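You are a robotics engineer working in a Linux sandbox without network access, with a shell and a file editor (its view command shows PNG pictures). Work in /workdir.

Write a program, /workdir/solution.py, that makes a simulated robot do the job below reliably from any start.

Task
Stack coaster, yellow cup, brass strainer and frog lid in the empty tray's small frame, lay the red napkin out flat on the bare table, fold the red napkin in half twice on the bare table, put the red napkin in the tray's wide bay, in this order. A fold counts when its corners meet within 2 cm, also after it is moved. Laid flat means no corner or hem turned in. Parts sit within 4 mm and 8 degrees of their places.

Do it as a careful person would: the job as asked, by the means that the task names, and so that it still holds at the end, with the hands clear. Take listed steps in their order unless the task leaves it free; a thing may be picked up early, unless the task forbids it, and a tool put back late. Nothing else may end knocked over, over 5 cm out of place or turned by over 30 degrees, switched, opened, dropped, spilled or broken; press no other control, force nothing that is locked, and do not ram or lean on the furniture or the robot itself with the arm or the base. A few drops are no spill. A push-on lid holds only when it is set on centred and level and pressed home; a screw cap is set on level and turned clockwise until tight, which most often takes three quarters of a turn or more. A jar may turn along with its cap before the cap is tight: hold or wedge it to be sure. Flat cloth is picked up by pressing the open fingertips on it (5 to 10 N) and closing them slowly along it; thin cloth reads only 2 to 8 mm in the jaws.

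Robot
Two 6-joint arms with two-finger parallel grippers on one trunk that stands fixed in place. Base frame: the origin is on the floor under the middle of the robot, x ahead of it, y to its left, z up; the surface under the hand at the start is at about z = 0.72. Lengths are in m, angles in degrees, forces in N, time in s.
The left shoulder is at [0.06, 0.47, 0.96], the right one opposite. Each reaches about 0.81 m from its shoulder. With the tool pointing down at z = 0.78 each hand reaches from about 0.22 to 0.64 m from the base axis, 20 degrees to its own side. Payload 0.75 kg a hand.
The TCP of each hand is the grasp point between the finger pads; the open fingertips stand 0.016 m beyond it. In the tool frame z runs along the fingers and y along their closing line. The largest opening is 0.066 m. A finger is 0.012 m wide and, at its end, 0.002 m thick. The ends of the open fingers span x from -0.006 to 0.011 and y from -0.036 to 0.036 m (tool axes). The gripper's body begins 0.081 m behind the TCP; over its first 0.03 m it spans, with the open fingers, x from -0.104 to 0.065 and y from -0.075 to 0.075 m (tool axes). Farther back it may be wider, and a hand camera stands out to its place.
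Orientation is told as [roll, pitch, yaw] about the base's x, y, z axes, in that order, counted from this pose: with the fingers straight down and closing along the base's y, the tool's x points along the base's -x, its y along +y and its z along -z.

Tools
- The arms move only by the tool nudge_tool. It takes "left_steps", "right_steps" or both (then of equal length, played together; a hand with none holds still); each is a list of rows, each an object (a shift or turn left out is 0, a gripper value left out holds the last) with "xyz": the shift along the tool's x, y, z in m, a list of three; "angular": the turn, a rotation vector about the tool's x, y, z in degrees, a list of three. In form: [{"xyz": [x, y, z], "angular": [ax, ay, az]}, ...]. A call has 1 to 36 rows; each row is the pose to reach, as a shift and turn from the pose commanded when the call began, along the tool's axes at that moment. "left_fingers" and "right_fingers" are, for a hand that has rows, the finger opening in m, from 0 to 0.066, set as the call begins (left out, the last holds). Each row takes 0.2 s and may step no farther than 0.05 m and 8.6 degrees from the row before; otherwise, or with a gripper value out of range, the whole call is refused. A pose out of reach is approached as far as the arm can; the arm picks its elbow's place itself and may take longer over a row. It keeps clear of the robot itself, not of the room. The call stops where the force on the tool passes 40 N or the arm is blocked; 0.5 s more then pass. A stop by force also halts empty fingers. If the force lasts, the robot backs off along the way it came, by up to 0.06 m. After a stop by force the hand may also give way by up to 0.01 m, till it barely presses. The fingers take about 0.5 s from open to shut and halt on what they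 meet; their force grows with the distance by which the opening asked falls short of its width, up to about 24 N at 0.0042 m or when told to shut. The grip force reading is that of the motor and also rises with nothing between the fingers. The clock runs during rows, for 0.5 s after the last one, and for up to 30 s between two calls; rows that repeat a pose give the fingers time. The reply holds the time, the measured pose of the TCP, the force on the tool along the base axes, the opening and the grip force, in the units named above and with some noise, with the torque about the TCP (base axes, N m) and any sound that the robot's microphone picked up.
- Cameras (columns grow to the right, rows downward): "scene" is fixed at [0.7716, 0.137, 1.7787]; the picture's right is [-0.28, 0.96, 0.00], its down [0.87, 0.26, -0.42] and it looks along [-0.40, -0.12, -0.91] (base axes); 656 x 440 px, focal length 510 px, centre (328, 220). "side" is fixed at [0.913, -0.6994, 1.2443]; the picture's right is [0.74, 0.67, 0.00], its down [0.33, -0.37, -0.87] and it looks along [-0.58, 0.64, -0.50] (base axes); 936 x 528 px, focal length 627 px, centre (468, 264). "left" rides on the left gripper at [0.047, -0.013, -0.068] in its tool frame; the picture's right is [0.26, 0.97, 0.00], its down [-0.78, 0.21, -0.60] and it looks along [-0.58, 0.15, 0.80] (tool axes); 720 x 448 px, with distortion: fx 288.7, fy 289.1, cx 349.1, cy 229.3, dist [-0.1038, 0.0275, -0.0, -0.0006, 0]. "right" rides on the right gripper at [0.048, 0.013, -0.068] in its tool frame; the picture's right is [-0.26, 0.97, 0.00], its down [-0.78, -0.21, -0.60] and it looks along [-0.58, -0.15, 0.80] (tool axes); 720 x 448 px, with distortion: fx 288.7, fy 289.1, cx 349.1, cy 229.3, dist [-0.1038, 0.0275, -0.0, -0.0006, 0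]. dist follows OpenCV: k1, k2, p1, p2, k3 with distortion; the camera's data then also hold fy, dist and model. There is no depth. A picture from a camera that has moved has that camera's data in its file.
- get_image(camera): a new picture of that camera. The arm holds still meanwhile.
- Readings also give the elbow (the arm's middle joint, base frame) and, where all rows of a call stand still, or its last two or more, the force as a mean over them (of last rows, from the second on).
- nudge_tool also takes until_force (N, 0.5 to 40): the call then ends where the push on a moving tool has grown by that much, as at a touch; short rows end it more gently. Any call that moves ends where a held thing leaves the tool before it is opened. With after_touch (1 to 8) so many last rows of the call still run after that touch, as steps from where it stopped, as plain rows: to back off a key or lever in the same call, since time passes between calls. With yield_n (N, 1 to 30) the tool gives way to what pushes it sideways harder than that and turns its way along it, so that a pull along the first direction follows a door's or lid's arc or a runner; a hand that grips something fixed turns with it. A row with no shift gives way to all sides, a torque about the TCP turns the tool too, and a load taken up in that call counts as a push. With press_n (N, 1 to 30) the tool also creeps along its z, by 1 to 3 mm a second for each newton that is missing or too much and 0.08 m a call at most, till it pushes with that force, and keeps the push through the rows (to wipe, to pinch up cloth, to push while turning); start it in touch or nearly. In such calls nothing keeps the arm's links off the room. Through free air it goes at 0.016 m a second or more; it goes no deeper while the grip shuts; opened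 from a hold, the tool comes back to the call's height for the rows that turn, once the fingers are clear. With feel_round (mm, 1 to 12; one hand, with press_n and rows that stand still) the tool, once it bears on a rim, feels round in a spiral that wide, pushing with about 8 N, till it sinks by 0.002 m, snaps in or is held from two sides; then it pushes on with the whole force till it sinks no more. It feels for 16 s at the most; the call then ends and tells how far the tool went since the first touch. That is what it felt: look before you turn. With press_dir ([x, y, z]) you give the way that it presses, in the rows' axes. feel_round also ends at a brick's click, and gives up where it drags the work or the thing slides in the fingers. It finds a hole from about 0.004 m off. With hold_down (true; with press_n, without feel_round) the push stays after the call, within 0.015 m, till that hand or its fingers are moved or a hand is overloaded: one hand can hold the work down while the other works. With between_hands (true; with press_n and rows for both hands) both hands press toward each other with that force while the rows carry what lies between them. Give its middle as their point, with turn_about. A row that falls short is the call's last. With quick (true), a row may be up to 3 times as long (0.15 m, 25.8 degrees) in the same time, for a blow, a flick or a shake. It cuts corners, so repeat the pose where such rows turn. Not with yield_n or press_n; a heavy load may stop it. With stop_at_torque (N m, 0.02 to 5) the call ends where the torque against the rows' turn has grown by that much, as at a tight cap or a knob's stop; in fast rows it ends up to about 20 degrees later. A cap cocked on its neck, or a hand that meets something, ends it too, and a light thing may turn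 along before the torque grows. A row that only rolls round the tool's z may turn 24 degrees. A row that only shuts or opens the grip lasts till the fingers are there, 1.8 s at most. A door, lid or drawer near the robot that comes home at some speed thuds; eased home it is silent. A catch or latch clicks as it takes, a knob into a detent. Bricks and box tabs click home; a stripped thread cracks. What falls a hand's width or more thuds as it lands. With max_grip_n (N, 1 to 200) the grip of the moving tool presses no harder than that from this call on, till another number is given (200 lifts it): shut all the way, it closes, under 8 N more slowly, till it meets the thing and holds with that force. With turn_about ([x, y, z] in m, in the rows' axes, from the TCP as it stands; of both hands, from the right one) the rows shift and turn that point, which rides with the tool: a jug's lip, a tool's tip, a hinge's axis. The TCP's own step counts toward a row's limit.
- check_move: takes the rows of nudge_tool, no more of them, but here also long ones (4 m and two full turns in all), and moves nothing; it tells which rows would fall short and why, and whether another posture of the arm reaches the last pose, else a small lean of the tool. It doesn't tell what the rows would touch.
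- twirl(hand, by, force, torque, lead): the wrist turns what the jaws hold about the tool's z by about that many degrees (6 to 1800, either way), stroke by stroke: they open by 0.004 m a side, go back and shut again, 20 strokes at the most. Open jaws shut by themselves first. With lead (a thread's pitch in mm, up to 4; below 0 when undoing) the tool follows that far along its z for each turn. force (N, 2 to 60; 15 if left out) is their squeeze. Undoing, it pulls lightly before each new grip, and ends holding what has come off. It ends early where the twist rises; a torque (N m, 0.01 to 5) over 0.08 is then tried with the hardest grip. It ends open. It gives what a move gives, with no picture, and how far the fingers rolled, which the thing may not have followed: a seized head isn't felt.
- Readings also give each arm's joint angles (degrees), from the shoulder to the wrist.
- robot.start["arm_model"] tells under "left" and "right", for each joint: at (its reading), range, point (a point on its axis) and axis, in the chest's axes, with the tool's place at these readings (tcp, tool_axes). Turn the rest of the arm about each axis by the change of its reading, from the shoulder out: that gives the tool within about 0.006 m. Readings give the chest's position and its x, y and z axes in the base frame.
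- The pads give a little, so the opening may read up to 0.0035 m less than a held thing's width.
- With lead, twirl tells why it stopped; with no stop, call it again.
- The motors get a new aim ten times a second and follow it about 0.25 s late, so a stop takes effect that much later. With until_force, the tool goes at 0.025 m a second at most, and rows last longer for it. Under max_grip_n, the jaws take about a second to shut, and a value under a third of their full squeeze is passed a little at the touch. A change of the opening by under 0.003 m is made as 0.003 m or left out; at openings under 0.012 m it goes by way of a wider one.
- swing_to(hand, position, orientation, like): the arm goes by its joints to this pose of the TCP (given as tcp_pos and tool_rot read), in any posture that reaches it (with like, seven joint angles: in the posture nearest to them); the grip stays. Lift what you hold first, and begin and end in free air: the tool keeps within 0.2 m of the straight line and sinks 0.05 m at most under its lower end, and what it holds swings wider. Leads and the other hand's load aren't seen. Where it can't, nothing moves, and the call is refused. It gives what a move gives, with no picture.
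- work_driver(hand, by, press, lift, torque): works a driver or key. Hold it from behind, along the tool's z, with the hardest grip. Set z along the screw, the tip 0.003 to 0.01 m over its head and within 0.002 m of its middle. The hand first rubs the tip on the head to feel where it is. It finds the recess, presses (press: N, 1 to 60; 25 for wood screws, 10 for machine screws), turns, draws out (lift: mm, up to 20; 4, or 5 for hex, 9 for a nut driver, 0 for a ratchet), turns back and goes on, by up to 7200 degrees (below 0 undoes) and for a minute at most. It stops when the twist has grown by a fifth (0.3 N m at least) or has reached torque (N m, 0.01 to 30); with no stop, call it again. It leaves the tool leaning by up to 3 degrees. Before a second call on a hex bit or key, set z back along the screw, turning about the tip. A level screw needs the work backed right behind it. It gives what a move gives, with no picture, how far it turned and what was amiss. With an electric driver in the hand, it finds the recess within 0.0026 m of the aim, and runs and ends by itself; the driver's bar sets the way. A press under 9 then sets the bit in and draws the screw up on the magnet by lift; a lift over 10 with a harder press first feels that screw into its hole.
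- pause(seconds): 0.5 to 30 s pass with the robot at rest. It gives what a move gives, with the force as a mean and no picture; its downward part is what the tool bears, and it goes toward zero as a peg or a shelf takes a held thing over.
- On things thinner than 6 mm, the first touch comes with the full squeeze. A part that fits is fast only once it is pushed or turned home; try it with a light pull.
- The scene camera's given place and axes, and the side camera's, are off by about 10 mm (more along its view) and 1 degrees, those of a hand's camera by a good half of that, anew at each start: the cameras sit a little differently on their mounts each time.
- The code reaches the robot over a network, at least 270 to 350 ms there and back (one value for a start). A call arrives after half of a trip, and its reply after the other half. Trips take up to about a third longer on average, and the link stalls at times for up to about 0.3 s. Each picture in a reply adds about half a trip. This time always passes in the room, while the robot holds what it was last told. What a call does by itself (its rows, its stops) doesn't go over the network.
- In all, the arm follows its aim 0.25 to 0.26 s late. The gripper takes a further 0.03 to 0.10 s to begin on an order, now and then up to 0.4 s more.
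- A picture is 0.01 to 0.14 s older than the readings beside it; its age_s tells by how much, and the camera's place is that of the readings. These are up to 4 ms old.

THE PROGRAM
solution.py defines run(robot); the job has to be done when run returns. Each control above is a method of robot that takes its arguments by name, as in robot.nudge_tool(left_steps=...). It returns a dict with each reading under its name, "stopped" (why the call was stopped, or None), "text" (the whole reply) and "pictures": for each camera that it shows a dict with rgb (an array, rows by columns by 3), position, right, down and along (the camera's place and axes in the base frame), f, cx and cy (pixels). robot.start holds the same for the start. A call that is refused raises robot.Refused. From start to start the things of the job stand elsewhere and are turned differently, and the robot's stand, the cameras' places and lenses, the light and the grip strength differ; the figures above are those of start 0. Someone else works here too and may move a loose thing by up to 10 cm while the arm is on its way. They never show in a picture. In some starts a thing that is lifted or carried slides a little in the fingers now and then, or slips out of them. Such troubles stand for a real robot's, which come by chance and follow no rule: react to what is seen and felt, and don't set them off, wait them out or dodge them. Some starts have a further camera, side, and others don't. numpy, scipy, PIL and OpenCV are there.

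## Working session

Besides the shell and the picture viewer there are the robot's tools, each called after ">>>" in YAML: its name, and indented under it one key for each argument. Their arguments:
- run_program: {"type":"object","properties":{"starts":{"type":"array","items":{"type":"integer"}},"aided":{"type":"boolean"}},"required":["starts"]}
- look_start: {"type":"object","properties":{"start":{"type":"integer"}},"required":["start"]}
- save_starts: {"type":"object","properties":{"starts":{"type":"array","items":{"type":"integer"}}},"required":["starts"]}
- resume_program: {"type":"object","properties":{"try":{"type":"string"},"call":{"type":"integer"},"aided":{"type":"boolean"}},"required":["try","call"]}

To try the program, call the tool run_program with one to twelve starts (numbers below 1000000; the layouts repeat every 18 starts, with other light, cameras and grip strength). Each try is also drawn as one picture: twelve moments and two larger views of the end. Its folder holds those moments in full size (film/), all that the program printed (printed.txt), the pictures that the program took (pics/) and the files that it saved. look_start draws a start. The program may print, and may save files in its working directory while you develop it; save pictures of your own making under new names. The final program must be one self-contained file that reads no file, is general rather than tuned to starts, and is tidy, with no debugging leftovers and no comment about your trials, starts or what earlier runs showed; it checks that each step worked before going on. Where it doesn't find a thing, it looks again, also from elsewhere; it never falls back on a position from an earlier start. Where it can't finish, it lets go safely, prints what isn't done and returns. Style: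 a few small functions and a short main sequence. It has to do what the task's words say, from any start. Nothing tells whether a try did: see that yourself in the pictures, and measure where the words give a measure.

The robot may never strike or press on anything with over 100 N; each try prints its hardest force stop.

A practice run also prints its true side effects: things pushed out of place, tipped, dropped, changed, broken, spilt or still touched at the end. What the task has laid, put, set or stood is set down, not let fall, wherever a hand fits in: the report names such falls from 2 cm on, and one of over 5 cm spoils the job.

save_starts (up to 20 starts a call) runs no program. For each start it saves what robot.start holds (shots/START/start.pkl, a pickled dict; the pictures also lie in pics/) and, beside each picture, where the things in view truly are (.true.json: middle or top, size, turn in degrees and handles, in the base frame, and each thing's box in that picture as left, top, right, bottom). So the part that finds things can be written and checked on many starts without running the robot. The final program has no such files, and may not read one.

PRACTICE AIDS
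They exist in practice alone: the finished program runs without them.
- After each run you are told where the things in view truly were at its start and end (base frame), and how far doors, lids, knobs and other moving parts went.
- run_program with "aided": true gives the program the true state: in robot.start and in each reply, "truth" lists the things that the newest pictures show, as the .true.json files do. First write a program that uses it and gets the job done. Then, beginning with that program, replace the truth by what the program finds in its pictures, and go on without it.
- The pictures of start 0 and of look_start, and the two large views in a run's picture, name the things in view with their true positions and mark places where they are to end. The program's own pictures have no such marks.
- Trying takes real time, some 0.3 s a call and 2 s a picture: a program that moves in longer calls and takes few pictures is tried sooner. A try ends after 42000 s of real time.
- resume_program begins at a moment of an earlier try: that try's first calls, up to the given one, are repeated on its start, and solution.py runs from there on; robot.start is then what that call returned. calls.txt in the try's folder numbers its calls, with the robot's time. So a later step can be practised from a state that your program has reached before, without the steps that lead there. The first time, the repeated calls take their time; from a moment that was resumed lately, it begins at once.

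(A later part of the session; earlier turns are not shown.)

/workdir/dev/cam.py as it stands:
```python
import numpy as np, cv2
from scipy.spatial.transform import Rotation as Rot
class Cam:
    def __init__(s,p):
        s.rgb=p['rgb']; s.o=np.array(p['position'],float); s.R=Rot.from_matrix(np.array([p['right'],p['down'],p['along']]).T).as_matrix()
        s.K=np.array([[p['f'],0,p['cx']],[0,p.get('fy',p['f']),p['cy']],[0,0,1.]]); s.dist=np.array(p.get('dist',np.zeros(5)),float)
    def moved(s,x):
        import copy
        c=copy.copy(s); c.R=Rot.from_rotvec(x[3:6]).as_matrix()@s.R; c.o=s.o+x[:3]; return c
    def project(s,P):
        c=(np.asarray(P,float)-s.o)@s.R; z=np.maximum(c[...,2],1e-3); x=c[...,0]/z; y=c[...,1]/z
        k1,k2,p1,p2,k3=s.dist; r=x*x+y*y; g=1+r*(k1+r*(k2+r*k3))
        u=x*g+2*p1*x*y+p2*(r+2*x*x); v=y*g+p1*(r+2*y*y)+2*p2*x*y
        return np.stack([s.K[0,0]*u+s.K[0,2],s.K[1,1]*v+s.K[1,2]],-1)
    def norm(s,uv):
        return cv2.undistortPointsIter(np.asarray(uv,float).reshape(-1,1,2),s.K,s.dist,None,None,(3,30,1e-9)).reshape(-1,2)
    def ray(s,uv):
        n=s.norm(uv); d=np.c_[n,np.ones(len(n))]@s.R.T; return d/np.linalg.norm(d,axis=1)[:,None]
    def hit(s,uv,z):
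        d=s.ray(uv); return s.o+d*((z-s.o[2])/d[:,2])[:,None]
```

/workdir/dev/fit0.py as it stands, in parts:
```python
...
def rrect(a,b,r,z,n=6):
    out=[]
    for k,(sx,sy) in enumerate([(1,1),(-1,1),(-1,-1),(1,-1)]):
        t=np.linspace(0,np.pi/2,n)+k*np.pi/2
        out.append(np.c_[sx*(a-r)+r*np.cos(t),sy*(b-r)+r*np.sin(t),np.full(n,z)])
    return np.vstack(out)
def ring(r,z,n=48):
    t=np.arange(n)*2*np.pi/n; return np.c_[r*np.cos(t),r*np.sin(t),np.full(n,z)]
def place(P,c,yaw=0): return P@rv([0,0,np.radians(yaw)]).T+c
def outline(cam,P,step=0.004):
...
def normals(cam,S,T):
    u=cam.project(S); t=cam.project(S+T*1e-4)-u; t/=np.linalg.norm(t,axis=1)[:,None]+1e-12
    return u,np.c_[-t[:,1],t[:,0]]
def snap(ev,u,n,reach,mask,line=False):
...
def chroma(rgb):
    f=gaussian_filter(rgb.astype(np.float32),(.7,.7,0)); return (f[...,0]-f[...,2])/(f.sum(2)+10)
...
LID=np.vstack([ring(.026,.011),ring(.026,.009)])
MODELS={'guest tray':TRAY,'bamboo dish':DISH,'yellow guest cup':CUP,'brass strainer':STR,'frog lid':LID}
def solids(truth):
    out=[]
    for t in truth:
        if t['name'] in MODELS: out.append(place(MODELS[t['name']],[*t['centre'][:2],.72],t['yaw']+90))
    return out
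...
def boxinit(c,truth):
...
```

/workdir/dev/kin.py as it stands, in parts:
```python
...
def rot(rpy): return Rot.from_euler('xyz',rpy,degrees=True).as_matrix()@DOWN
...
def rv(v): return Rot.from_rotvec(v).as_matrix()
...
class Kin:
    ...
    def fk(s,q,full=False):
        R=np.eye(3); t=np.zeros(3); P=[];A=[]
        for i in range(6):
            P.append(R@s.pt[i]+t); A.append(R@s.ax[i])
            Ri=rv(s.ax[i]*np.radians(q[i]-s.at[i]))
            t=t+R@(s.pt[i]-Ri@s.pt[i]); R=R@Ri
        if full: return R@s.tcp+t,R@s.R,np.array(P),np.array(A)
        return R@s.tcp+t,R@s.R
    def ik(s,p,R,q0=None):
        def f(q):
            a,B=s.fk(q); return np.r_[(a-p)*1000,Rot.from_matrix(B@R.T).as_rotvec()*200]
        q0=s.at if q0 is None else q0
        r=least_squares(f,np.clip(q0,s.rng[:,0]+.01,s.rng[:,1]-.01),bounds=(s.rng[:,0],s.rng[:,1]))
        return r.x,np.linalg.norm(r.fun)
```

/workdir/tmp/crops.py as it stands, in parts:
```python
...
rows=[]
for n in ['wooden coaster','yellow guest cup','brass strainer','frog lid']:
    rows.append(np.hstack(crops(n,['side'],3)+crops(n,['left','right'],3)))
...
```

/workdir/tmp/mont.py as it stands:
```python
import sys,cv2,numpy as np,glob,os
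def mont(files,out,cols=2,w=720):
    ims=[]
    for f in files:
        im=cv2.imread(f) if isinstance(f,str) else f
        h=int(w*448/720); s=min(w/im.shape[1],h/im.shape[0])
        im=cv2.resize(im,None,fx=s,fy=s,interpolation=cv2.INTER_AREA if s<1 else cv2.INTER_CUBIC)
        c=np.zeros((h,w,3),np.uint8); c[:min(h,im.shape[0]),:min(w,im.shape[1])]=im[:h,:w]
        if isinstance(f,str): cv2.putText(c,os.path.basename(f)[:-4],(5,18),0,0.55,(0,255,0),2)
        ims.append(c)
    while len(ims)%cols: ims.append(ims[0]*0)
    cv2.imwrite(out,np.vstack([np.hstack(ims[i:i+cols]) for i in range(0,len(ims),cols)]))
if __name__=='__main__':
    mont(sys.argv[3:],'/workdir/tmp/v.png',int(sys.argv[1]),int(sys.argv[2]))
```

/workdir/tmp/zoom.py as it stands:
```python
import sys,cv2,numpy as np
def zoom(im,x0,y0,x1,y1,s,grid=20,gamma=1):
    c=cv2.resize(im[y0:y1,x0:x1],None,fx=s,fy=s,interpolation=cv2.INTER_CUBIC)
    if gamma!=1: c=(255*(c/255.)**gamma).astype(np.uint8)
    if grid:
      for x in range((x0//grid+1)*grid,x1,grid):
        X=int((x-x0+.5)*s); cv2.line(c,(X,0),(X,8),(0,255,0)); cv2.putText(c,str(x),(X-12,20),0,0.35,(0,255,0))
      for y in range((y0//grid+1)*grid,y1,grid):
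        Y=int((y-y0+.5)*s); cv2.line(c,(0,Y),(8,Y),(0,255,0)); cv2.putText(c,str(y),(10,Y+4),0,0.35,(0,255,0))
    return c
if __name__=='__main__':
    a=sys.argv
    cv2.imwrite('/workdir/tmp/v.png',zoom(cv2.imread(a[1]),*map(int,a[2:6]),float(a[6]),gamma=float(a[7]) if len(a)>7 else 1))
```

```bash
cd /workdir; cat > dev/fit1.py <<'E'
import sys,pickle,time; sys.path.insert(0,'/workdir/dev'); sys.path.insert(0,'/workdir/tmp')
from fit0 import *
import copy
np.set_printoptions(precision=2,suppress=True,linewidth=220)
def load(run):
    start,L=pickle.load(open(run+'/log.pkl','rb'))
    T={t['name']:t for t in start['truth']}; V=[]
    masks={'scene':np.ones((440,656),bool)}
    for h in ['left','right']:
        m=np.sort([p['pictures'][c]['rgb'].max(2) for c,r,p in L if c==h],0)[-2]<85
        masks[h]=(cv2.dilate(m.astype(np.uint8),np.ones((9,9)))==0)
    for n,r,p in L:
        T.update({a['name']:a for a in p['truth']}); c=Cam(p['pictures'][n])
        v=dict(n=n,r=r,c=c,T=dict(T),t=p['truth'],mask=masks[n],ev=chroma(c.rgb),lum=np.log(gaussian_filter(c.rgb.astype(np.float32).mean(2),.7)+5))
        if n!='scene':
            k=Kin(start,n); q=np.array(r[n+'_joint angles'])[J]; tcp,R,P,A=k.fk(q,True)
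            pts=np.vstack([(P[1]+P[2])/2,(P[2]+P[4])/2,(P[4]+tcp)/2]); ms=[.8,.6,.9]; first=[1,3,5]
            tau=np.array([sum(np.cross(pts[m]-P[j],[0,0,-9.8*ms[m]])@A[j] for m in range(3) if first[m]>=j) for j in range(6)])
            v.update(q=q,P=P,A=A,tcp=tcp,R=R,tau=tau)
        V.append(v)
    return start,V
def armcam(v,p):
    # p: 6 offsets, 6 mount, 6 compliance, 6 base
    d=p[:6]+p[12:18]*v['tau']; R=np.eye(3); t=np.zeros(3)
    for i in range(6):
        Ri=rv(v['A'][i]*d[i]); t=t+R@(v['P'][i]-Ri@v['P'][i]); R=R@Ri
    Rb=rv(p[21:24]); t=Rb@(t-v['P'][1])+v['P'][1]+p[18:21]; R=Rb@R
    c=copy.copy(v['c']); Rt=R@v['R']
    c.o=R@c.o+t+Rt@p[6:9]; c.R=rv(Rt@p[9:12])@R@c.R
    return c,R@v['tcp']+t,R
def measure(v,c,reach,lines):
    PP=[];U=[];N=[];K=[]
    y=np.arange(-.7,.5,.01)
    for i,(S,T,line) in enumerate([(*outline(c,P),-1) for P in solids(v['T'].values())]+[(np.c_[y*0+a,y,y*0+.72],np.tile([0,1.,0],(len(y),1)),j) for j,a in enumerate(lines)]):
        z=(S-c.o)@c.R; keep=(z[:,2]>.03)&(np.abs(z[:,:2]).max(1)<1.6*z[:,2])&((z[:,2]<.6)|(v['n']=='scene')); S=S[keep];T=T[keep]
        if not len(S): continue
        u,n=normals(c,S,T)
        d,g=snap(v['lum'] if line>=0 else v['ev'],u,n,reach,v['mask'],line>=0); ok=g>(0.03 if line>=0 else 0.008)
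        PP.append(S[ok]);U.append((u+n*d[:,None])[ok]);N.append(n[ok]);K.append(np.full(ok.sum(),line))
    return np.vstack(PP),np.vstack(U),np.vstack(N),np.concatenate(K)
if __name__=='__main__':
  for run in sys.argv[1:]:
    start,V=load(run)
    for h in ['left','right']:
        W=[v for v in V if v['n']==h]
        for v in W: v['x']=boxinit(v['c'],v['t'])
        sig=np.r_[[.05]*6,[.004]*3,[.01]*3,[.005]*6,[.01]*3,[.01]*3]
        p=least_squares(lambda p:np.concatenate([np.r_[(armcam(v,p)[0].o-v['c'].moved(v['x']).o)/.005,Rot.from_matrix(armcam(v,p)[0].R@v['c'].moved(v['x']).R.T).as_rotvec()/.02] for v in W]+[p/sig]),np.zeros(24),x_scale=sig,loss='cauchy').x
        lines=np.array([.4455,.6585]); 
        for reach in (12,8,5,4,3):
            M=[measure(v,armcam(v,p)[0],reach,lines) for v in W]
            def f(a):
                return np.concatenate([((armcam(v,a[:24])[0].project(P+np.outer(np.r_[a[24:],0][K],[1,0,0]))-U)*N).sum(1) for v,(P,U,N,K) in zip(W,M)]+[a[:24]/sig*3])
            r=least_squares(f,np.r_[p,0,0],x_scale=np.r_[sig,.01,.01],loss='cauchy',f_scale=max(reach/5,.8),max_nfev=8); p=r.x[:24]; lines=lines+r.x[24:]
        print(run,h,'off',np.degrees(p[:6]),'mount',p[6:9]*1000,np.degrees(p[9:12]),'\n   comp',np.degrees(p[12:18]),'base',p[18:21]*1000,np.degrees(p[21:24]),'lines',lines*1000,'med',np.median(abs(r.fun)).round(2))
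        print('   per view med',np.array([np.median(abs(((armcam(v,p)[0].project(P)-U)*N).sum(1))) for v,(P,U,N,K) in zip(W,[measure(v,armcam(v,p)[0],8,lines) for v in W])]))
        print('   tcp err',np.mean([armcam(v,p)[1]-v['tcp'] for v in W],0)*1000,np.std([armcam(v,p)[1]-v['tcp'] for v in W],0)*1000)
        pickle.dump((p,lines),open(f'{run}/p_{h}.pkl','wb'))
E
time python3 dev/fit1.py runs/003_start{0,4,8}
```

```text
runs/003_start0 left off [ 0.83  0.51 -0.2  -2.71  0.19  0.02] mount [-2.6  -0.99  3.51] [ 0.2  -0.28  0.02] 
   comp [-0.    0.04 -0.03 -0.09 -0.4  -0.  ] base [-1.6  -2.18 -2.06] [ 0.01 -0.62 -0.02] lines [448.42 645.94] med 0.45
   per view med [0.39 0.45 0.47 0.42 0.44 0.6  0.97 0.61 0.37 0.47 0.33 0.54 0.53 0.65 0.42 0.46 0.84 0.47 0.52 0.83 0.43]
   tcp err [ 0.4  -1.1  -2.55] [1.26 1.66 1.29]
runs/003_start0 right off [ 0.69 -0.36  0.22 -2.17  2.33 -2.45] mount [ 2.36  0.26 -2.73] [ 0.02  0.28 -0.02] 
   comp [-0.    0.04 -0.11  0.02 -0.1   0.  ] base [ 6.35  2.05 -1.99] [-0.11 -0.2   0.02] lines [449.13 649.55] med 0.47
   per view med [0.53 0.5  0.83 0.43 0.37 0.48 0.92 0.5  0.51 0.75 0.45 0.76 0.49 0.55 0.38 0.49]
   tcp err [ 2.37 -3.56  0.24] [1.97 1.3  1.51]
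runs/003_start4 left off [ 0.51  0.7   0.04 -2.15  3.13 -2.76] mount [-4.92  3.02  0.62] [ 0.16 -0.18  0.02] 
   comp [-0.   -0.06  0.01  0.47 -0.81  0.  ] base [ 8.28 -7.45  0.76] [ 0.43 -0.44 -0.01] lines [448.44 649.05] med 0.73
   per view med [1.24 0.75 1.25 0.89 1.07 1.34 1.25 1.06 1.5  1.25 0.7  1.24 1.52 1.52 2.63 3.91 3.23 1.97 1.39 1.94 1.44]
   tcp err [ 2.34  2.64 -1.05] [2.27 1.28 1.84]
runs/003_start4 right off [ 0.03  0.13 -0.05  0.13  1.36 -3.3 ] mount [ 0.27  5.97 -0.1 ] [-0.02  0.45  0.  ] 
   comp [-0.   -0.02  0.03  0.23 -0.02 -0.  ] base [5.79 0.23 2.82] [-0.03  0.19  0.  ] lines [449.35 648.1 ] med 0.48
   per view med [0.58 0.48 0.62 0.35 0.34 0.64 0.79 0.53 0.55 0.6  0.51 0.63 0.56 0.66 0.61 0.67]
   tcp err [ 1.39 -2.26  1.02] [0.77 1.3  0.98]
runs/003_start8 left off [ 0.51 -0.5  -0.08 -1.87  0.65 -0.76] mount [-0.14  2.78  1.45] [-0.18  0.45 -0.  ] 
   comp [-0.    0.04 -0.06 -0.19 -0.42  0.  ] base [-0.62 -2.99 -3.5 ] [ 0.23  0.17 -0.01] lines [448.49 646.13] med 0.37
   per view med [0.42 0.42 0.44 0.21 0.46 0.55 0.75 0.55 0.23 0.25 0.3  0.31 0.52 0.83 0.42 0.38 0.39 0.83 0.3  0.47 0.38]
   tcp err [-0.01 -1.4  -2.24] [0.87 1.11 0.73]
runs/003_start8 right off [-0.32 -0.03 -0.53  1.02 -0.87 -4.2 ] mount [ 3.26  4.08 -6.27] [ 0.22 -0.03 -0.01] 
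   comp [ 0.   -0.01  0.06  0.29  0.   -0.  ] base [-5.03 -0.84 -0.26] [ 0.09  0.1  -0.01] lines [449.26 648.96] med 0.46
   per view med [0.59 0.43 0.67 0.47 0.28 0.47 0.75 0.53 0.49 0.61 0.53 0.67 0.6  0.49 0.81 0.64]
   tcp err [-1.3   2.24  2.07] [1.2  1.02 1.05]
real	0m21.614s
user	0m34.265s
sys	0m0.353s
```

```bash
cd /workdir; cat > dev/fric.py <<'E'
import sys,pickle,re; sys.path.insert(0,'/workdir/dev')
from kin import *
np.set_printoptions(precision=2,suppress=True,linewidth=220)
for run in sys.argv[1:]:
    start,L=pickle.load(open(run+'/log.pkl','rb'))
    lines=[l for l in open(run+'/printed.txt') if l.startswith('go')]
    cmd={h:(np.array(start[h+'_tcp_pos']),rot(start[h+'_tool_rot'])) for h in ['left','right']}; meas=dict(cmd)
    byt={r['t']:r for c,r,p in L}; D={'left':[],'right':[]}
    for l in lines:
        h=l.split()[1]; a=[np.array([float(x) for x in re.split('[ ,]+',s.strip())]) for s in re.findall(r'\[([^\]]*)\]',l)]
        t=float(l.split('-> ')[1].split()[0])
        p0,R0=meas[h]; pc,Rc=cmd[h]
        cmd[h]=(pc+Rc@R0.T@(a[0]-p0),Rc@R0.T@rot(a[1])); meas[h]=(a[2],rot(a[3]))
        if t in byt:
            r=byt[t]; k=Kin(start,h); q=a[5][J]; qc,e=k.ik(*cmd[h],q); tcp,R,P,A=k.fk(q,True)
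            tau=np.array([A[j]@(np.cross(tcp-P[j],r[h+'_force'])+r[h+'_torque']) for j in range(6)])
            D[h].append(np.r_[qc-q,tau,(cmd[h][0]-a[2])*1000])
    for h in D:
        d=np.array(D[h]); 
        if run==sys.argv[1] and h=='left': print(d)
        print(h,[np.round([*np.polyfit(d[:,6+j],d[:,j],1),np.corrcoef(d[:,j],d[:,6+j])[0,1]],2) for j in range(6)])
E
python3 dev/fric.py runs/003_start{0,4,8}
```

```text
[[ -0.03  -0.65   0.56  -0.06  -0.38  -0.09   0.14  -0.18  -2.61   0.12  -1.46   0.01  -0.7    1.6    1.2 ]
 [  0.05   0.65   0.36  -0.28  -0.22   0.05  -0.16  -1.36  -0.94   0.02   0.15   0.04  -1.78   2.04  -6.1 ]
 [ -0.14   0.75  -0.61  -0.53   0.01   0.15  -0.22  -0.04   2.22  -0.04   1.57   0.03   2.94   0.57  -3.13]
 [  0.04  -0.96   0.24  -0.22   0.33   0.05  -0.07   0.18  -2.72   0.05  -1.88   0.03  -0.08   0.77   5.21]
 [ -0.21   0.67  -0.57  -0.16   0.28  -0.11   0.07   0.71   2.73   0.08   1.35   0.02   2.55   0.54  -2.45]
 [  0.19  -0.23   0.16   0.07   0.02   0.33   0.03  -0.02  -1.94  -0.11  -1.11  -0.07  -0.98  -0.61   1.1 ]
 [  0.16   0.45  -0.2   -0.11   0.1    0.18  -0.14   0.45   2.67   0.03   1.47   0.02   0.15  -0.71  -2.5 ]
 [ -0.31  -0.76   0.33  -0.19  -0.07  -0.35  -0.45  -0.03  -2.56  -0.1   -1.51   0.05   0.32   2.51   3.35]
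 [  0.18   0.46  -0.22  -0.19   0.08   0.32   0.28   0.41   2.1   -0.22   1.18  -0.03  -0.16  -0.88  -2.31]
 [  0.37  -0.45   0.28  -0.13  -0.12   0.49   0.31   0.31  -1.86  -0.09  -1.05   0.03  -1.67  -0.59   1.19]
 [  0.01   0.77  -0.71   0.17   0.54  -0.09  -0.36   0.12   2.2    0.07   1.3   -0.01   0.92  -1.09  -1.97]
 [ -0.13  -0.75   0.45  -0.02  -0.26  -0.09  -0.61   0.27  -2.4    0.05  -1.46  -0.03   0.29   1.24   3.1 ]
 [ -0.23   0.37   0.01   0.15  -0.08  -0.17   0.39   0.91   3.14   0.24   1.89   0.01   1.02   1.29  -3.72]
 [  0.13  -0.08   0.81   0.04  -0.88   0.13  -0.18   1.66   3.67  -0.16   2.51  -0.05  -1.12  -0.14  -3.64]
 [  0.23  -0.09   0.47  -0.16  -0.24   0.33   0.16   1.61   3.73   0.1    2.59   0.03  -1.98  -0.57  -1.54]
 [  1.2    4.1   -5.73  -9.86  -0.09  -1.05  -1.31   0.35   1.56  -0.29   2.28  -0.02  29.32  -0.27  -0.74]
 [  1.02   7.19 -15.13  -8.63   8.88  -0.88   0.13   1.98   0.21   0.11  -0.72  -0.01  32.74  -2.71  17.31]
 [  0.6    6.9  -10.69  -8.84   6.64   1.01   1.1    0.94  -2.63  -0.04  -1.95  -0.03  29.59  -6.64  -5.85]
 [  0.01   8.74 -10.18  -7.35   5.76   1.81   0.1    0.6   -1.3   -0.04  -1.45  -0.05  30.38  -4.88 -25.74]
 [  5.27   4.64  -6.79 -10.75   3.91  10.07   0.27  -0.28  -2.41   0.11  -1.6   -0.05  25.18  -9.4    9.75]
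 [  4.1    7.5   -9.11  -9.8    5.22   7.18   0.1    0.4    2.33   0.14   1.18   0.03  26.17 -16.6   -1.46]
 [ 17.72   3.49  -5.52 -10.06   2.06  18.37   0.01  -0.27  -1.98  -0.03  -1.24   0.01  16.84 -25.11  20.83]]
left [array([0.49, 1.38, 0.06]), array([0.97, 1.55, 0.23]), array([ 0.3 , -2.85,  0.16]), array([ 1.05, -3.04,  0.03]), array([-0.62,  1.49, -0.37]), array([-5.5 ,  1.71, -0.04])]
right [array([-0.06, -0.04, -0.1 ]), array([-0.26, -0.52, -0.31]), array([-0.11,  0.55, -0.66]), array([-0.2 ,  0.03, -0.12]), array([ 0.01, -0.26,  0.03]), array([-1.51,  0.09, -0.2 ])]
left [array([-0.13,  1.35, -0.01]), array([-0.74,  1.86, -0.16]), array([ 0.57, -2.42,  0.36]), array([ 9.27, -2.86,  0.31]), array([-0.75,  1.21, -0.5 ]), array([-4.03,  1.69, -0.04])]
right [array([-0.24,  0.02, -0.42]), array([-0.25, -0.33, -0.35]), array([-0.09,  0.34, -0.52]), array([-0.77, -0.26, -0.36]), array([-0.06, -0.1 , -0.28]), array([2.23, 0.14, 0.4 ])]
left [array([1.11, 1.33, 0.09]), array([1.89, 1.13, 0.39]), array([ 0.19, -2.54,  0.09]), array([-8.16, -2.99, -0.24]), array([-0.59,  1.27, -0.33]), array([11.62,  1.9 ,  0.08])]
right [array([-0.35,  0.02, -0.46]), array([-0.54, -0.33, -0.64]), array([-0.17,  0.5 , -0.78]), array([-1.43, -0.11, -0.63]), array([ 0.1 , -0.45,  0.35]), array([1.37, 0.2 , 0.19])]
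```

```bash
cd /workdir
cat > dev/col.py <<'E'
import sys,pickle,json; sys.path.insert(0,'/workdir/dev')
from cam import *
np.set_printoptions(precision=2,suppress=True,linewidth=220)
def feat(rgb):
    f=cv2.GaussianBlur(rgb.astype(np.float32),(0,0),.8)+8
    l=np.log(f); return np.dstack([l[...,0]-l[...,1],l[...,1]-l[...,2],np.log(f.mean(2))])
rows=[]
for i in range(18):
    s=pickle.load(open(f'shots/{i}/start.pkl','rb')); c=Cam(s['pictures']['scene'])
    X,Y=np.meshgrid(np.arange(.15,.9,.002),np.arange(.7,-.7,-.002)[::-1][::-1],indexing='ij')
    u=c.project(np.dstack([X,Y,X*0+.73])).astype(np.float32)[::-1]
    top=cv2.remap(c.rgb,u[...,0],u[...,1],cv2.INTER_LINEAR)
    F=feat(top); Xs,Ys=X[::-1],Y[::-1]
    m=(Xs>.38)&(Xs<.65)&(abs(Ys)<.3)&(top.max(2)>0); w=np.median(F[m],0); print(i,w,np.median(top[m],0))
    G=F-w
    if i in (1,7,8,10): rows.append(np.hstack([top[100:,100:620,::-1]]+[cv2.cvtColor(np.clip(128+G[100:,100:620,k]*g,0,255).astype(np.uint8),cv2.COLOR_GRAY2BGR) for k,g in ((0,250),(1,200))]))
cv2.imwrite('tmp/v.png',np.vstack(rows))
E
python3 dev/col.py
```

```text
0 [0.13 0.1  5.12] [180. 158. 142.]
1 [0.07 0.09 5.05] [161. 150. 135.]
2 [0.09 0.11 4.99] [154. 141. 124.]
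3 [0.15 0.15 5.03] [171. 145. 121.]
4 [0.06 0.1  5.13] [173. 162. 146.]
5 [0.12 0.15 5.05] [170. 149. 126.]
6 [0.08 0.09 5.03] [158. 145. 131.]
7 [0.1  0.11 5.27] [210. 186. 165.]
8 [0.13 0.14 4.89] [146. 125. 106.]
9 [0.06 0.12 4.93] [144. 134. 117.]
10 [0.09 0.09 5.06] [169. 149. 135.]
11 [0.09 0.14 5.24] [202. 184. 158.]
12 [0.14 0.15 4.98] [159. 137. 117.]
13 [0.09 0.16 5.11] [177. 160. 135.]
14 [0.07 0.09 4.98] [150. 139. 126.]
15 [0.06 0.13 5.11] [172. 161. 140.]
16 [0.15 0.18 5.  ] [166. 140. 116.]
17 [0.12 0.12 5.01] [161. 142. 125.]
```

View /workdir/tmp/v.png

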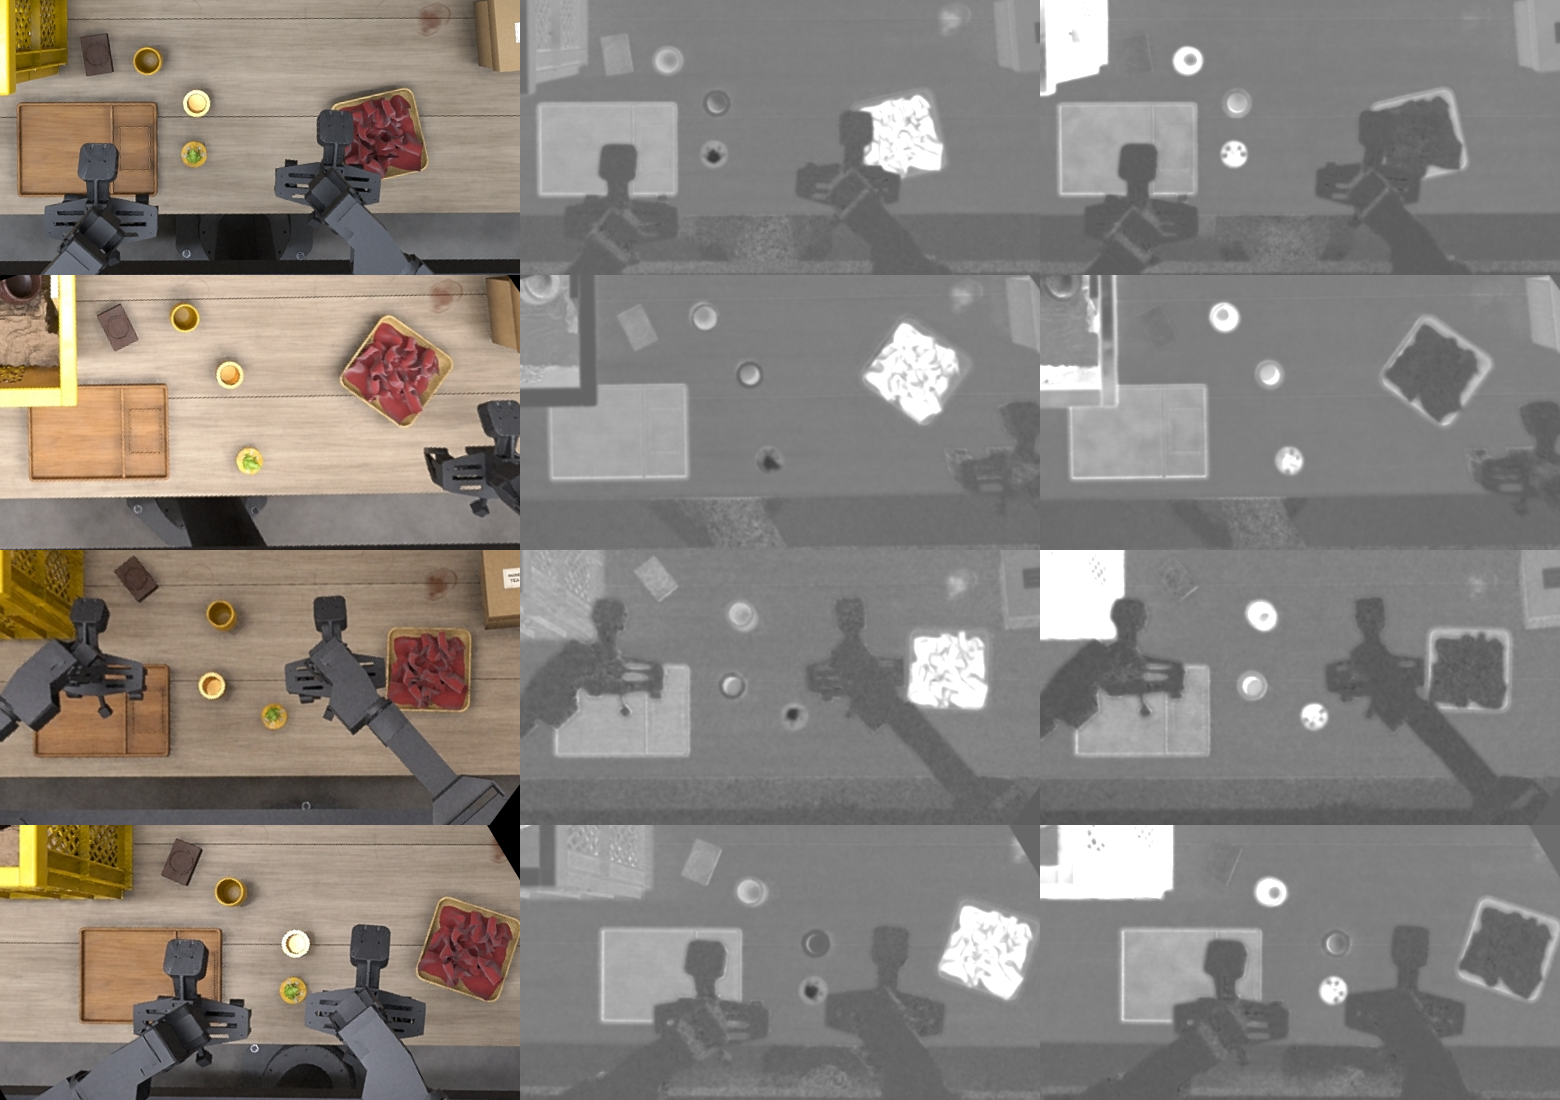

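```bash
cd /workdir; cat > dev/fit2.py <<'E'
import sys,pickle,time; sys.path.insert(0,'/workdir/dev'); sys.path.insert(0,'/workdir/tmp')
from fit1 import *
# shape params (mm)
SH=dict(t1a=95,t1z=13,t2a=94,t2z=15.3,t3a=93,tr=8,d1a=85,d1z=21,d3a=75,dr=18,c1=25.5,c1z=49,c2=27.5,c2z=32,c3=26,c3z=18,s1=26,s1z=32,s2z=25,s3=18,l1=26,l1z=11,l2z=9,k1a=40,k1b=27,k1z=14,line1=448.5,line2=647)
KEYS=list(SH)
def models(s):
    s={k:v/1000 for k,v in zip(KEYS,s)}
    return {'guest tray':np.vstack([rrect(s['t1a'],s['t1a']+.045,s['tr'],s['t1z']),rrect(s['t2a'],s['t2a']+.045,s['tr'],s['t2z']),rrect(s['t3a'],s['t3a']+.045,s['tr'],0)]),
     'bamboo dish':np.vstack([rrect(s['d1a'],s['d1a'],s['dr'],s['d1z']),rrect(s['d3a'],s['d3a'],s['dr'],0)]),
     'yellow guest cup':np.vstack([ring(s['c1'],s['c1z'],32),ring(s['c2'],s['c2z'],32),ring(s['c3'],s['c3z'],32),ring(.02,.009,32)]),
     'brass strainer':np.vstack([ring(s['s1'],s['s1z'],32),ring(s['s1'],s['s2z'],32),ring(s['s3'],0,32)]),
     'frog lid':np.vstack([ring(s['l1'],s['l1z'],32),ring(s['l1'],s['l2z'],32)]),
     'wooden coaster':np.vstack([rrect(s['k1a'],s['k1b'],.001,s['k1z'],2),rrect(s['k1a'],s['k1b'],.001,0,2)])}
def world(s,T):
    M=models(s); out=[(n,place(M[n],[*T[n]['centre'][:2],.72],T[n]['yaw']+90)) for n in M if n in T]
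    y=np.array([-.7,.5])
    return out+[('line',np.c_[y*0+a/1000,y,y*0+.72]) for a in s[-2:]]
def outl(cam,P,step=0.004):
    d=P-cam.o; n=d[:,:2]/-d[:,2:]
    H=cv2.convexHull((n*1000).astype(np.float32),returnPoints=False,clockwise=False).ravel()
    i,j=H,np.roll(H,-1)
    if len(P)==2: i,j=i[:1],j[:1]; step=.01
    k=np.maximum(1,np.round(np.linalg.norm(P[i]-P[j],axis=1)/step)).astype(int)
    t=np.concatenate([(np.arange(a)+.5)/a for a in k]); return np.repeat(i,k),np.repeat(j,k),t[:,None]
def meas2(v,c,reach,s):
    out=[];base=0
    for name,P in world(s,v['T']):
        i,j,t=outl(c,P); S=P[i]*(1-t)+P[j]*t; T=P[j]-P[i]; T/=np.linalg.norm(T,axis=1)[:,None]
        z=(S-c.o)@c.R; keep=(z[:,2]>.03)&(np.abs(z[:,:2]).max(1)<1.6*z[:,2])&(z[:,2]<.55)
        if keep.any():
            i,j,t,S,T=[a[keep] for a in (i,j,t,S,T)]
            u,n=normals(c,S,T); line=name=='line'
            d,g=snap(v['lum'] if line else -v['lum']/6 if 'coaster' in name else v['ev'],u,n,reach,v['mask'],line); ok=g>(0.03 if line else 0.008)
            out.append([a[ok] for a in (i+base,j+base,t,u+n*d[:,None],n)])
        base+=len(P)
    return [np.concatenate(a) for a in zip(*out)]
def armcam2(v,p,mode):
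    c,tcp,R=armcam(v,p)
    if mode:
        q=p.copy(); q[[3,4,5,15,16,17]]=0; t2=armcam(v,q)[1]; c.o=c.o+t2-tcp; tcp=t2
    return c,tcp,R
def resid(v,m,p,W,mode):
    i,j,t,U,N=m; return ((armcam2(v,p,mode)[0].project(W[i]*(1-t)+W[j]*t)-U)*N).sum(1)
if __name__=='__main__':
    G=[]
    for run in ['runs/003_start0','runs/003_start8','runs/003_start4']:
        start,V=load(run)
        for h in ['left','right']: G.append(dict(run=run,h=h,V=[v for v in V if v['n']==h],p=pickle.load(open(f'{run}/p_{h}.pkl','rb'))[0]))
    s=np.array([SH[k] for k in KEYS],float); s0=s.copy()
    sig=np.r_[[.05]*6,[.004]*3,[.01]*3,[.005]*6,[.01]*3,[.01]*3]
    def Ws(g,s):
        cache={}
        for v in g['V']:
            key=str([v['T'][n]['centre'] for n in ['frog lid','yellow guest cup','brass strainer','wooden coaster','guest tray','bamboo dish']])
            if key not in cache: cache[key]=np.vstack([P for n,P in world(s,v['T'])])
            yield cache[key]
    def fitp(g,sig,mode):
        W=list(Ws(g,s))
        r=least_squares(lambda p:np.concatenate([resid(v,m,p*(sig>1e-5),w,mode) for v,m,w in zip(g['V'],g['M'],W)]+[p/sig*3]),g['p']*(sig>1e-5),x_scale=sig,loss='cauchy',f_scale=.8,max_nfev=25); return r
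    for it in range(8):
        for g in G:
            g['M']=[meas2(v,armcam(v,g['p'])[0],6 if it<2 else 4,s) for v in g['V']]; g['p']=fitp(g,sig,0).x
        r=least_squares(lambda s:np.concatenate([resid(v,m,g['p'],w,0) for g in G for v,m,w in zip(g['V'],g['M'],Ws(g,s))]+[(s-s0)/2]),s,loss='cauchy',f_scale=.8,max_nfev=6); s=r.x
        print(it,np.median(abs(r.fun)).round(3),len(r.fun))
    print({k:round(float(a),1) for k,a in zip(KEYS,s)})
    for g in G:
        print(g['run'],g['h'],len(np.concatenate([m[0] for m in g['M']])))
        pickle.dump((g['p'],s),open(f"{g['run']}/p2_{g['h']}.pkl",'wb'))
        for name,mode,drop in [('full',0,[]),('nocomp nobaserot',0,[*range(12,18),21,22,23]),('+nobase',0,range(12,24)),('pivot full',1,[]),('pivot nocomp',1,[*range(12,18),21,22,23]),('pivot nobase',1,range(12,24)),('pivot wrist only',1,[0,1,2,*range(12,18),21,22,23])]:
            sg=sig.copy(); sg[list(drop)]=1e-6; r=fitp(g,sg,mode); p=r.x
            print('  %-17s %5.0f'%(name,r.cost),np.degrees(p[:6]).round(1),(p[6:9]*1000).round(1),np.degrees(p[9:12]).round(1),(p[18:21]*1000).round(1))
    pickle.dump(s,open('tmp/shape.pkl','wb'))
E
time python3 dev/fit2.py
```

```text
0 0.458 32700
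1 0.383 32948
2 0.352 32288
3 0.342 32256
4 0.321 32219
5 0.31 32284
6 0.307 32293
7 0.306 32292
{'t1a': 94.9, 't1z': 5.0, 't2a': 95.0, 't2z': 13.8, 't3a': 92.6, 'tr': 8.5, 'd1a': 86.1, 'd1z': 18.6, 'd3a': 75.3, 'dr': 21.6, 'c1': 27.4, 'c1z': 45.9, 'c2': 25.6, 'c2z': 14.8, 'c3': 26.1, 'c3z': 18.1, 's1': 26.2, 's1z': 31.2, 's2z': 23.8, 's3': 18.9, 'l1': 26.4, 'l1z': 9.6, 'l2z': 6.0, 'k1a': 38.9, 'k1b': 26.3, 'k1z': 13.0, 'line1': 448.1, 'line2': 646.0}
runs/003_start0 left 6958
  full                746 [ 0.8  0.5 -0.2 -2.7  0.1  0. ] [-2.9 -1.2  5. ] [ 0.1 -0.2  0. ] [-2.  -1.9 -0.7]
  nocomp nobaserot    963 [ 0.8  0.5 -0.4 -2.8  0.  -0. ] [-2.1 -1.6  6.1] [ 0.  -0.4 -0. ] [-1.3 -0.8  1.7]
  +nobase            1030 [ 1.   0.3 -0.3 -2.7  0.2  0. ] [-2.  -1.7  5.3] [ 0.  -0.4 -0. ] [-0. -0. -0.]
  pivot full         1817 [ 0.5  0.5 -0.2 -3.2 -0.4 22.8] [-0.8 17.3  3.4] [ 0.2 -0.3 22.9] [3.2 1.1 1.3]
  pivot nocomp       1935 [ 0.4  0.4 -0.1 -3.2 -0.2 16.1] [-0.9 11.7  8.4] [ 0.1 -0.3 16.3] [2.3 1.2 4.4]
  pivot nobase       2077 [ 0.3  0.3 -0.3 -3.2  0.1 61.1] [-14.6  45.2   6.6] [ 0.3 -0.2 61.5] [-0. -0. -0.]
  pivot wrist only   2347 [ 0.   0.  -0.  -3.2 -0.1 17.7] [-0.9 13.5  7.9] [ 0.  -0.3 18.2] [-0.2 -1.4  0.8]
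runs/003_start0 right 4229
  full                754 [ 0.6 -0.9  0.3 -2.3  2.1 -2.5] [ 2.6  0.5 -2. ] [ 0.1  0.2 -0. ] [ 6.5  2.5 -1.1]
  nocomp nobaserot    774 [ 0.6  0.2 -0.1 -2.3  2.  -2.5] [ 2.6 -0.  -1.2] [-0.   0.2 -0. ] [5.2 1.8 0.9]
  +nobase            1025 [ 0.3  0.5 -0.8 -2.3  2.1 -2.7] [ 1.   0.8 -1.8] [ 0.1  0.5 -0.1] [ 0.  0. -0.]
  pivot full         1219 [ 0.7  0.2  0.2 -3.4  1.4 -2. ] [ 3.7 -2.3  6.4] [-0.5  0.1 -0. ] [ 9.3 -3.4 12.3]
  pivot nocomp       1347 [ 0.6 -0.1  0.8 -3.3  2.  -2. ] [ 4.7 -3.8  2. ] [-0.9 -0.1 -0. ] [ 8.  -1.   5.7]
  pivot nobase       1572 [ 0.   0.1 -0.1 -3.7  2.8 -2.5] [ 3.8 -5.5 -1.2] [-1.2 -0.2 -0. ] [ 0.  0. -0.]
  pivot wrist only   1505 [ 0.  -0.   0.  -3.4  2.7 -2.6] [ 3.9 -3.5 -0.2] [-1.  -0.1 -0. ] [ 1.4 -1.3  1. ]
runs/003_start8 left 6336
  full                655 [ 0.5 -0.1 -0.4 -1.9  0.5 -0.8] [-0.3  2.8  2.9] [-0.2  0.5  0. ] [-1.1 -2.5 -1.1]
  nocomp nobaserot    668 [ 0.5  0.3 -0.5 -1.8  0.4 -0.7] [-0.5  2.6  3.2] [-0.2  0.6  0. ] [-1.6 -1.8 -0.3]
  +nobase             824 [ 0.7  0.3 -0.4 -1.7  0.5 -0.7] [-0.2  2.2  3.6] [-0.2  0.6  0. ] [-0. -0. -0.]
  pivot full         1382 [ 0.3 -0.3 -0.3 -2.3  0.3 -0.7] [-0.3  3.1  3.8] [-0.1  0.5  0.1] [2.2 1.1 1.9]
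  pivot nocomp       1501 [ 0.3  0.3 -0.2 -2.1  0.4 -0.8] [-0.8  3.6  5.3] [-0.   0.5  0.1] [0.9 0.4 2.3]
  pivot nobase       1546 [ 0.3  0.2 -0.2 -2.1  0.6 -0.8] [-0.8  3.9  4.3] [0.  0.5 0.1] [-0. -0. -0.]
  pivot wrist only   1772 [ 0.  -0.  -0.  -2.1  0.3 -1. ] [-0.7  3.4  4.5] [-0.2  0.6  0.1] [-0.5 -1.8  0.2]
runs/003_start8 right 4208
  full                649 [-0.3 -0.5 -0.2  1.  -1.1 -4.2] [ 3.3  4.5 -5.3] [ 0.3  0.  -0. ] [-3.8 -1.1  1.2]
  nocomp nobaserot    799 [-0.4 -0.3 -0.2  1.  -1.  -4.2] [ 2.5  4.1 -6.6] [ 0.2  0.2 -0. ] [-6.4 -0.  -2.1]
  +nobase            1186 [-0.  -0.8  0.9  1.1 -1.5 -3.9] [ 3.7  3.4 -6.3] [ 0.1  0.1 -0. ] [-0. -0.  0.]
  pivot full          837 [-0.3  0.8 -1.1  1.4 -1.  -4.3] [ 3.2  6.  -8.5] [ 0.6  0.  -0. ] [-4.3  0.   0.5]
  pivot nocomp        996 [-0.3 -0.  -0.6  1.5 -1.1 -4.3] [ 1.7  5.8 -8.2] [0.6 0.3 0. ] [-6.5  1.5 -3.6]
  pivot nobase       1272 [ 0.1 -0.6  0.5  1.7 -2.  -4.2] [ 0.9  5.6 -5.8] [0.6 0.6 0. ] [-0. -0.  0.]
  pivot wrist only   1167 [-0.  -0.  -0.   1.5 -1.9 -4.1] [ 0.7  5.2 -6.7] [0.6 0.5 0. ] [-3.   1.1  1.2]
runs/003_start4 left 6304
  full                629 [ 0.7 -1.6  0.5 -2.1  3.3 -3.4] [-5.4  3.9  3. ] [ 0.1 -0.4  0. ] [14.1 -2.9 -1.7]
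  nocomp nobaserot    787 [ 0.8 -0.2  0.4 -2.1  3.1 -3.3] [-6.4  3.4  2.5] [ 0.  -0.1  0. ] [12.2 -0.9 -1.6]
  +nobase            2287 [ 0.2  0.6 -1.  -2.6  2.9 -3.7] [-8.6  1.6  4.8] [-0.4  0.3  0. ] [ 0. -0. -0.]
  pivot full         1554 [ 0.6 -0.3  1.  -2.9  2.5 -3.2] [-5.8  5.1 10.2] [ 0.4 -0.4  0.1] [14.   4.8 11.2]
  pivot nocomp       1892 [ 0.5 -0.2  1.2 -2.4  2.7 -3.4] [-5.6  4.9  6.4] [ 0.3 -0.5  0.1] [10.8  3.7  5.6]
  pivot nobase       2662 [-0.7  0.1  0.2 -2.7  3.3 -4.5] [-5.8  5.5  4.1] [ 0.2 -0.5 -0. ] [ 0. -0. -0.]
  pivot wrist only   2293 [ 0.  -0.   0.  -2.4  3.6 -4. ] [-5.3  4.4  6.7] [ 0.2 -0.5  0. ] [3.3 6.1 1.7]
runs/003_start4 right 4229
  full                569 [-0.  -0.8  0.4  0.1  1.4 -3.3] [ 0.5  6.5 -0.8] [0.  0.5 0. ] [ 6.3  0.8 -0.2]
  nocomp nobaserot    644 [ 0.  -0.1  0.3  0.1  1.2 -3.3] [-0.1  6.  -0.3] [-0.1  0.6 -0. ] [4.6 0.3 0.1]
  +nobase             866 [-0.2  0.3 -0.4  0.   1.3 -3.4] [-0.8  6.4 -0.6] [ 0.   0.7 -0.1] [0. 0. 0.]
  pivot full          662 [ 0.  -1.6  1.1  0.1  1.2 -3.3] [1.1 6.6 3.1] [0.1 0.4 0. ] [6.1 0.1 3.1]
  pivot nocomp        786 [ 0.  -0.1  0.7  0.1  1.2 -3.3] [1.5 5.9 0.6] [-0.1  0.4  0. ] [4.7 0.  2.7]
  pivot nobase        935 [-0.3  0.1  0.  -0.   1.6 -3.4] [ 1.2  5.8 -0.9] [-0.2  0.3  0. ] [0. 0. 0.]
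  pivot wrist only    966 [-0.  -0.   0.   0.1  2.  -3.2] [3.1 5.2 0.6] [-0.1  0.1  0. ] [ 2.2 -0.4  0.3]
real	1m48.708s
user	2m58.055s
sys	0m0.703s
```

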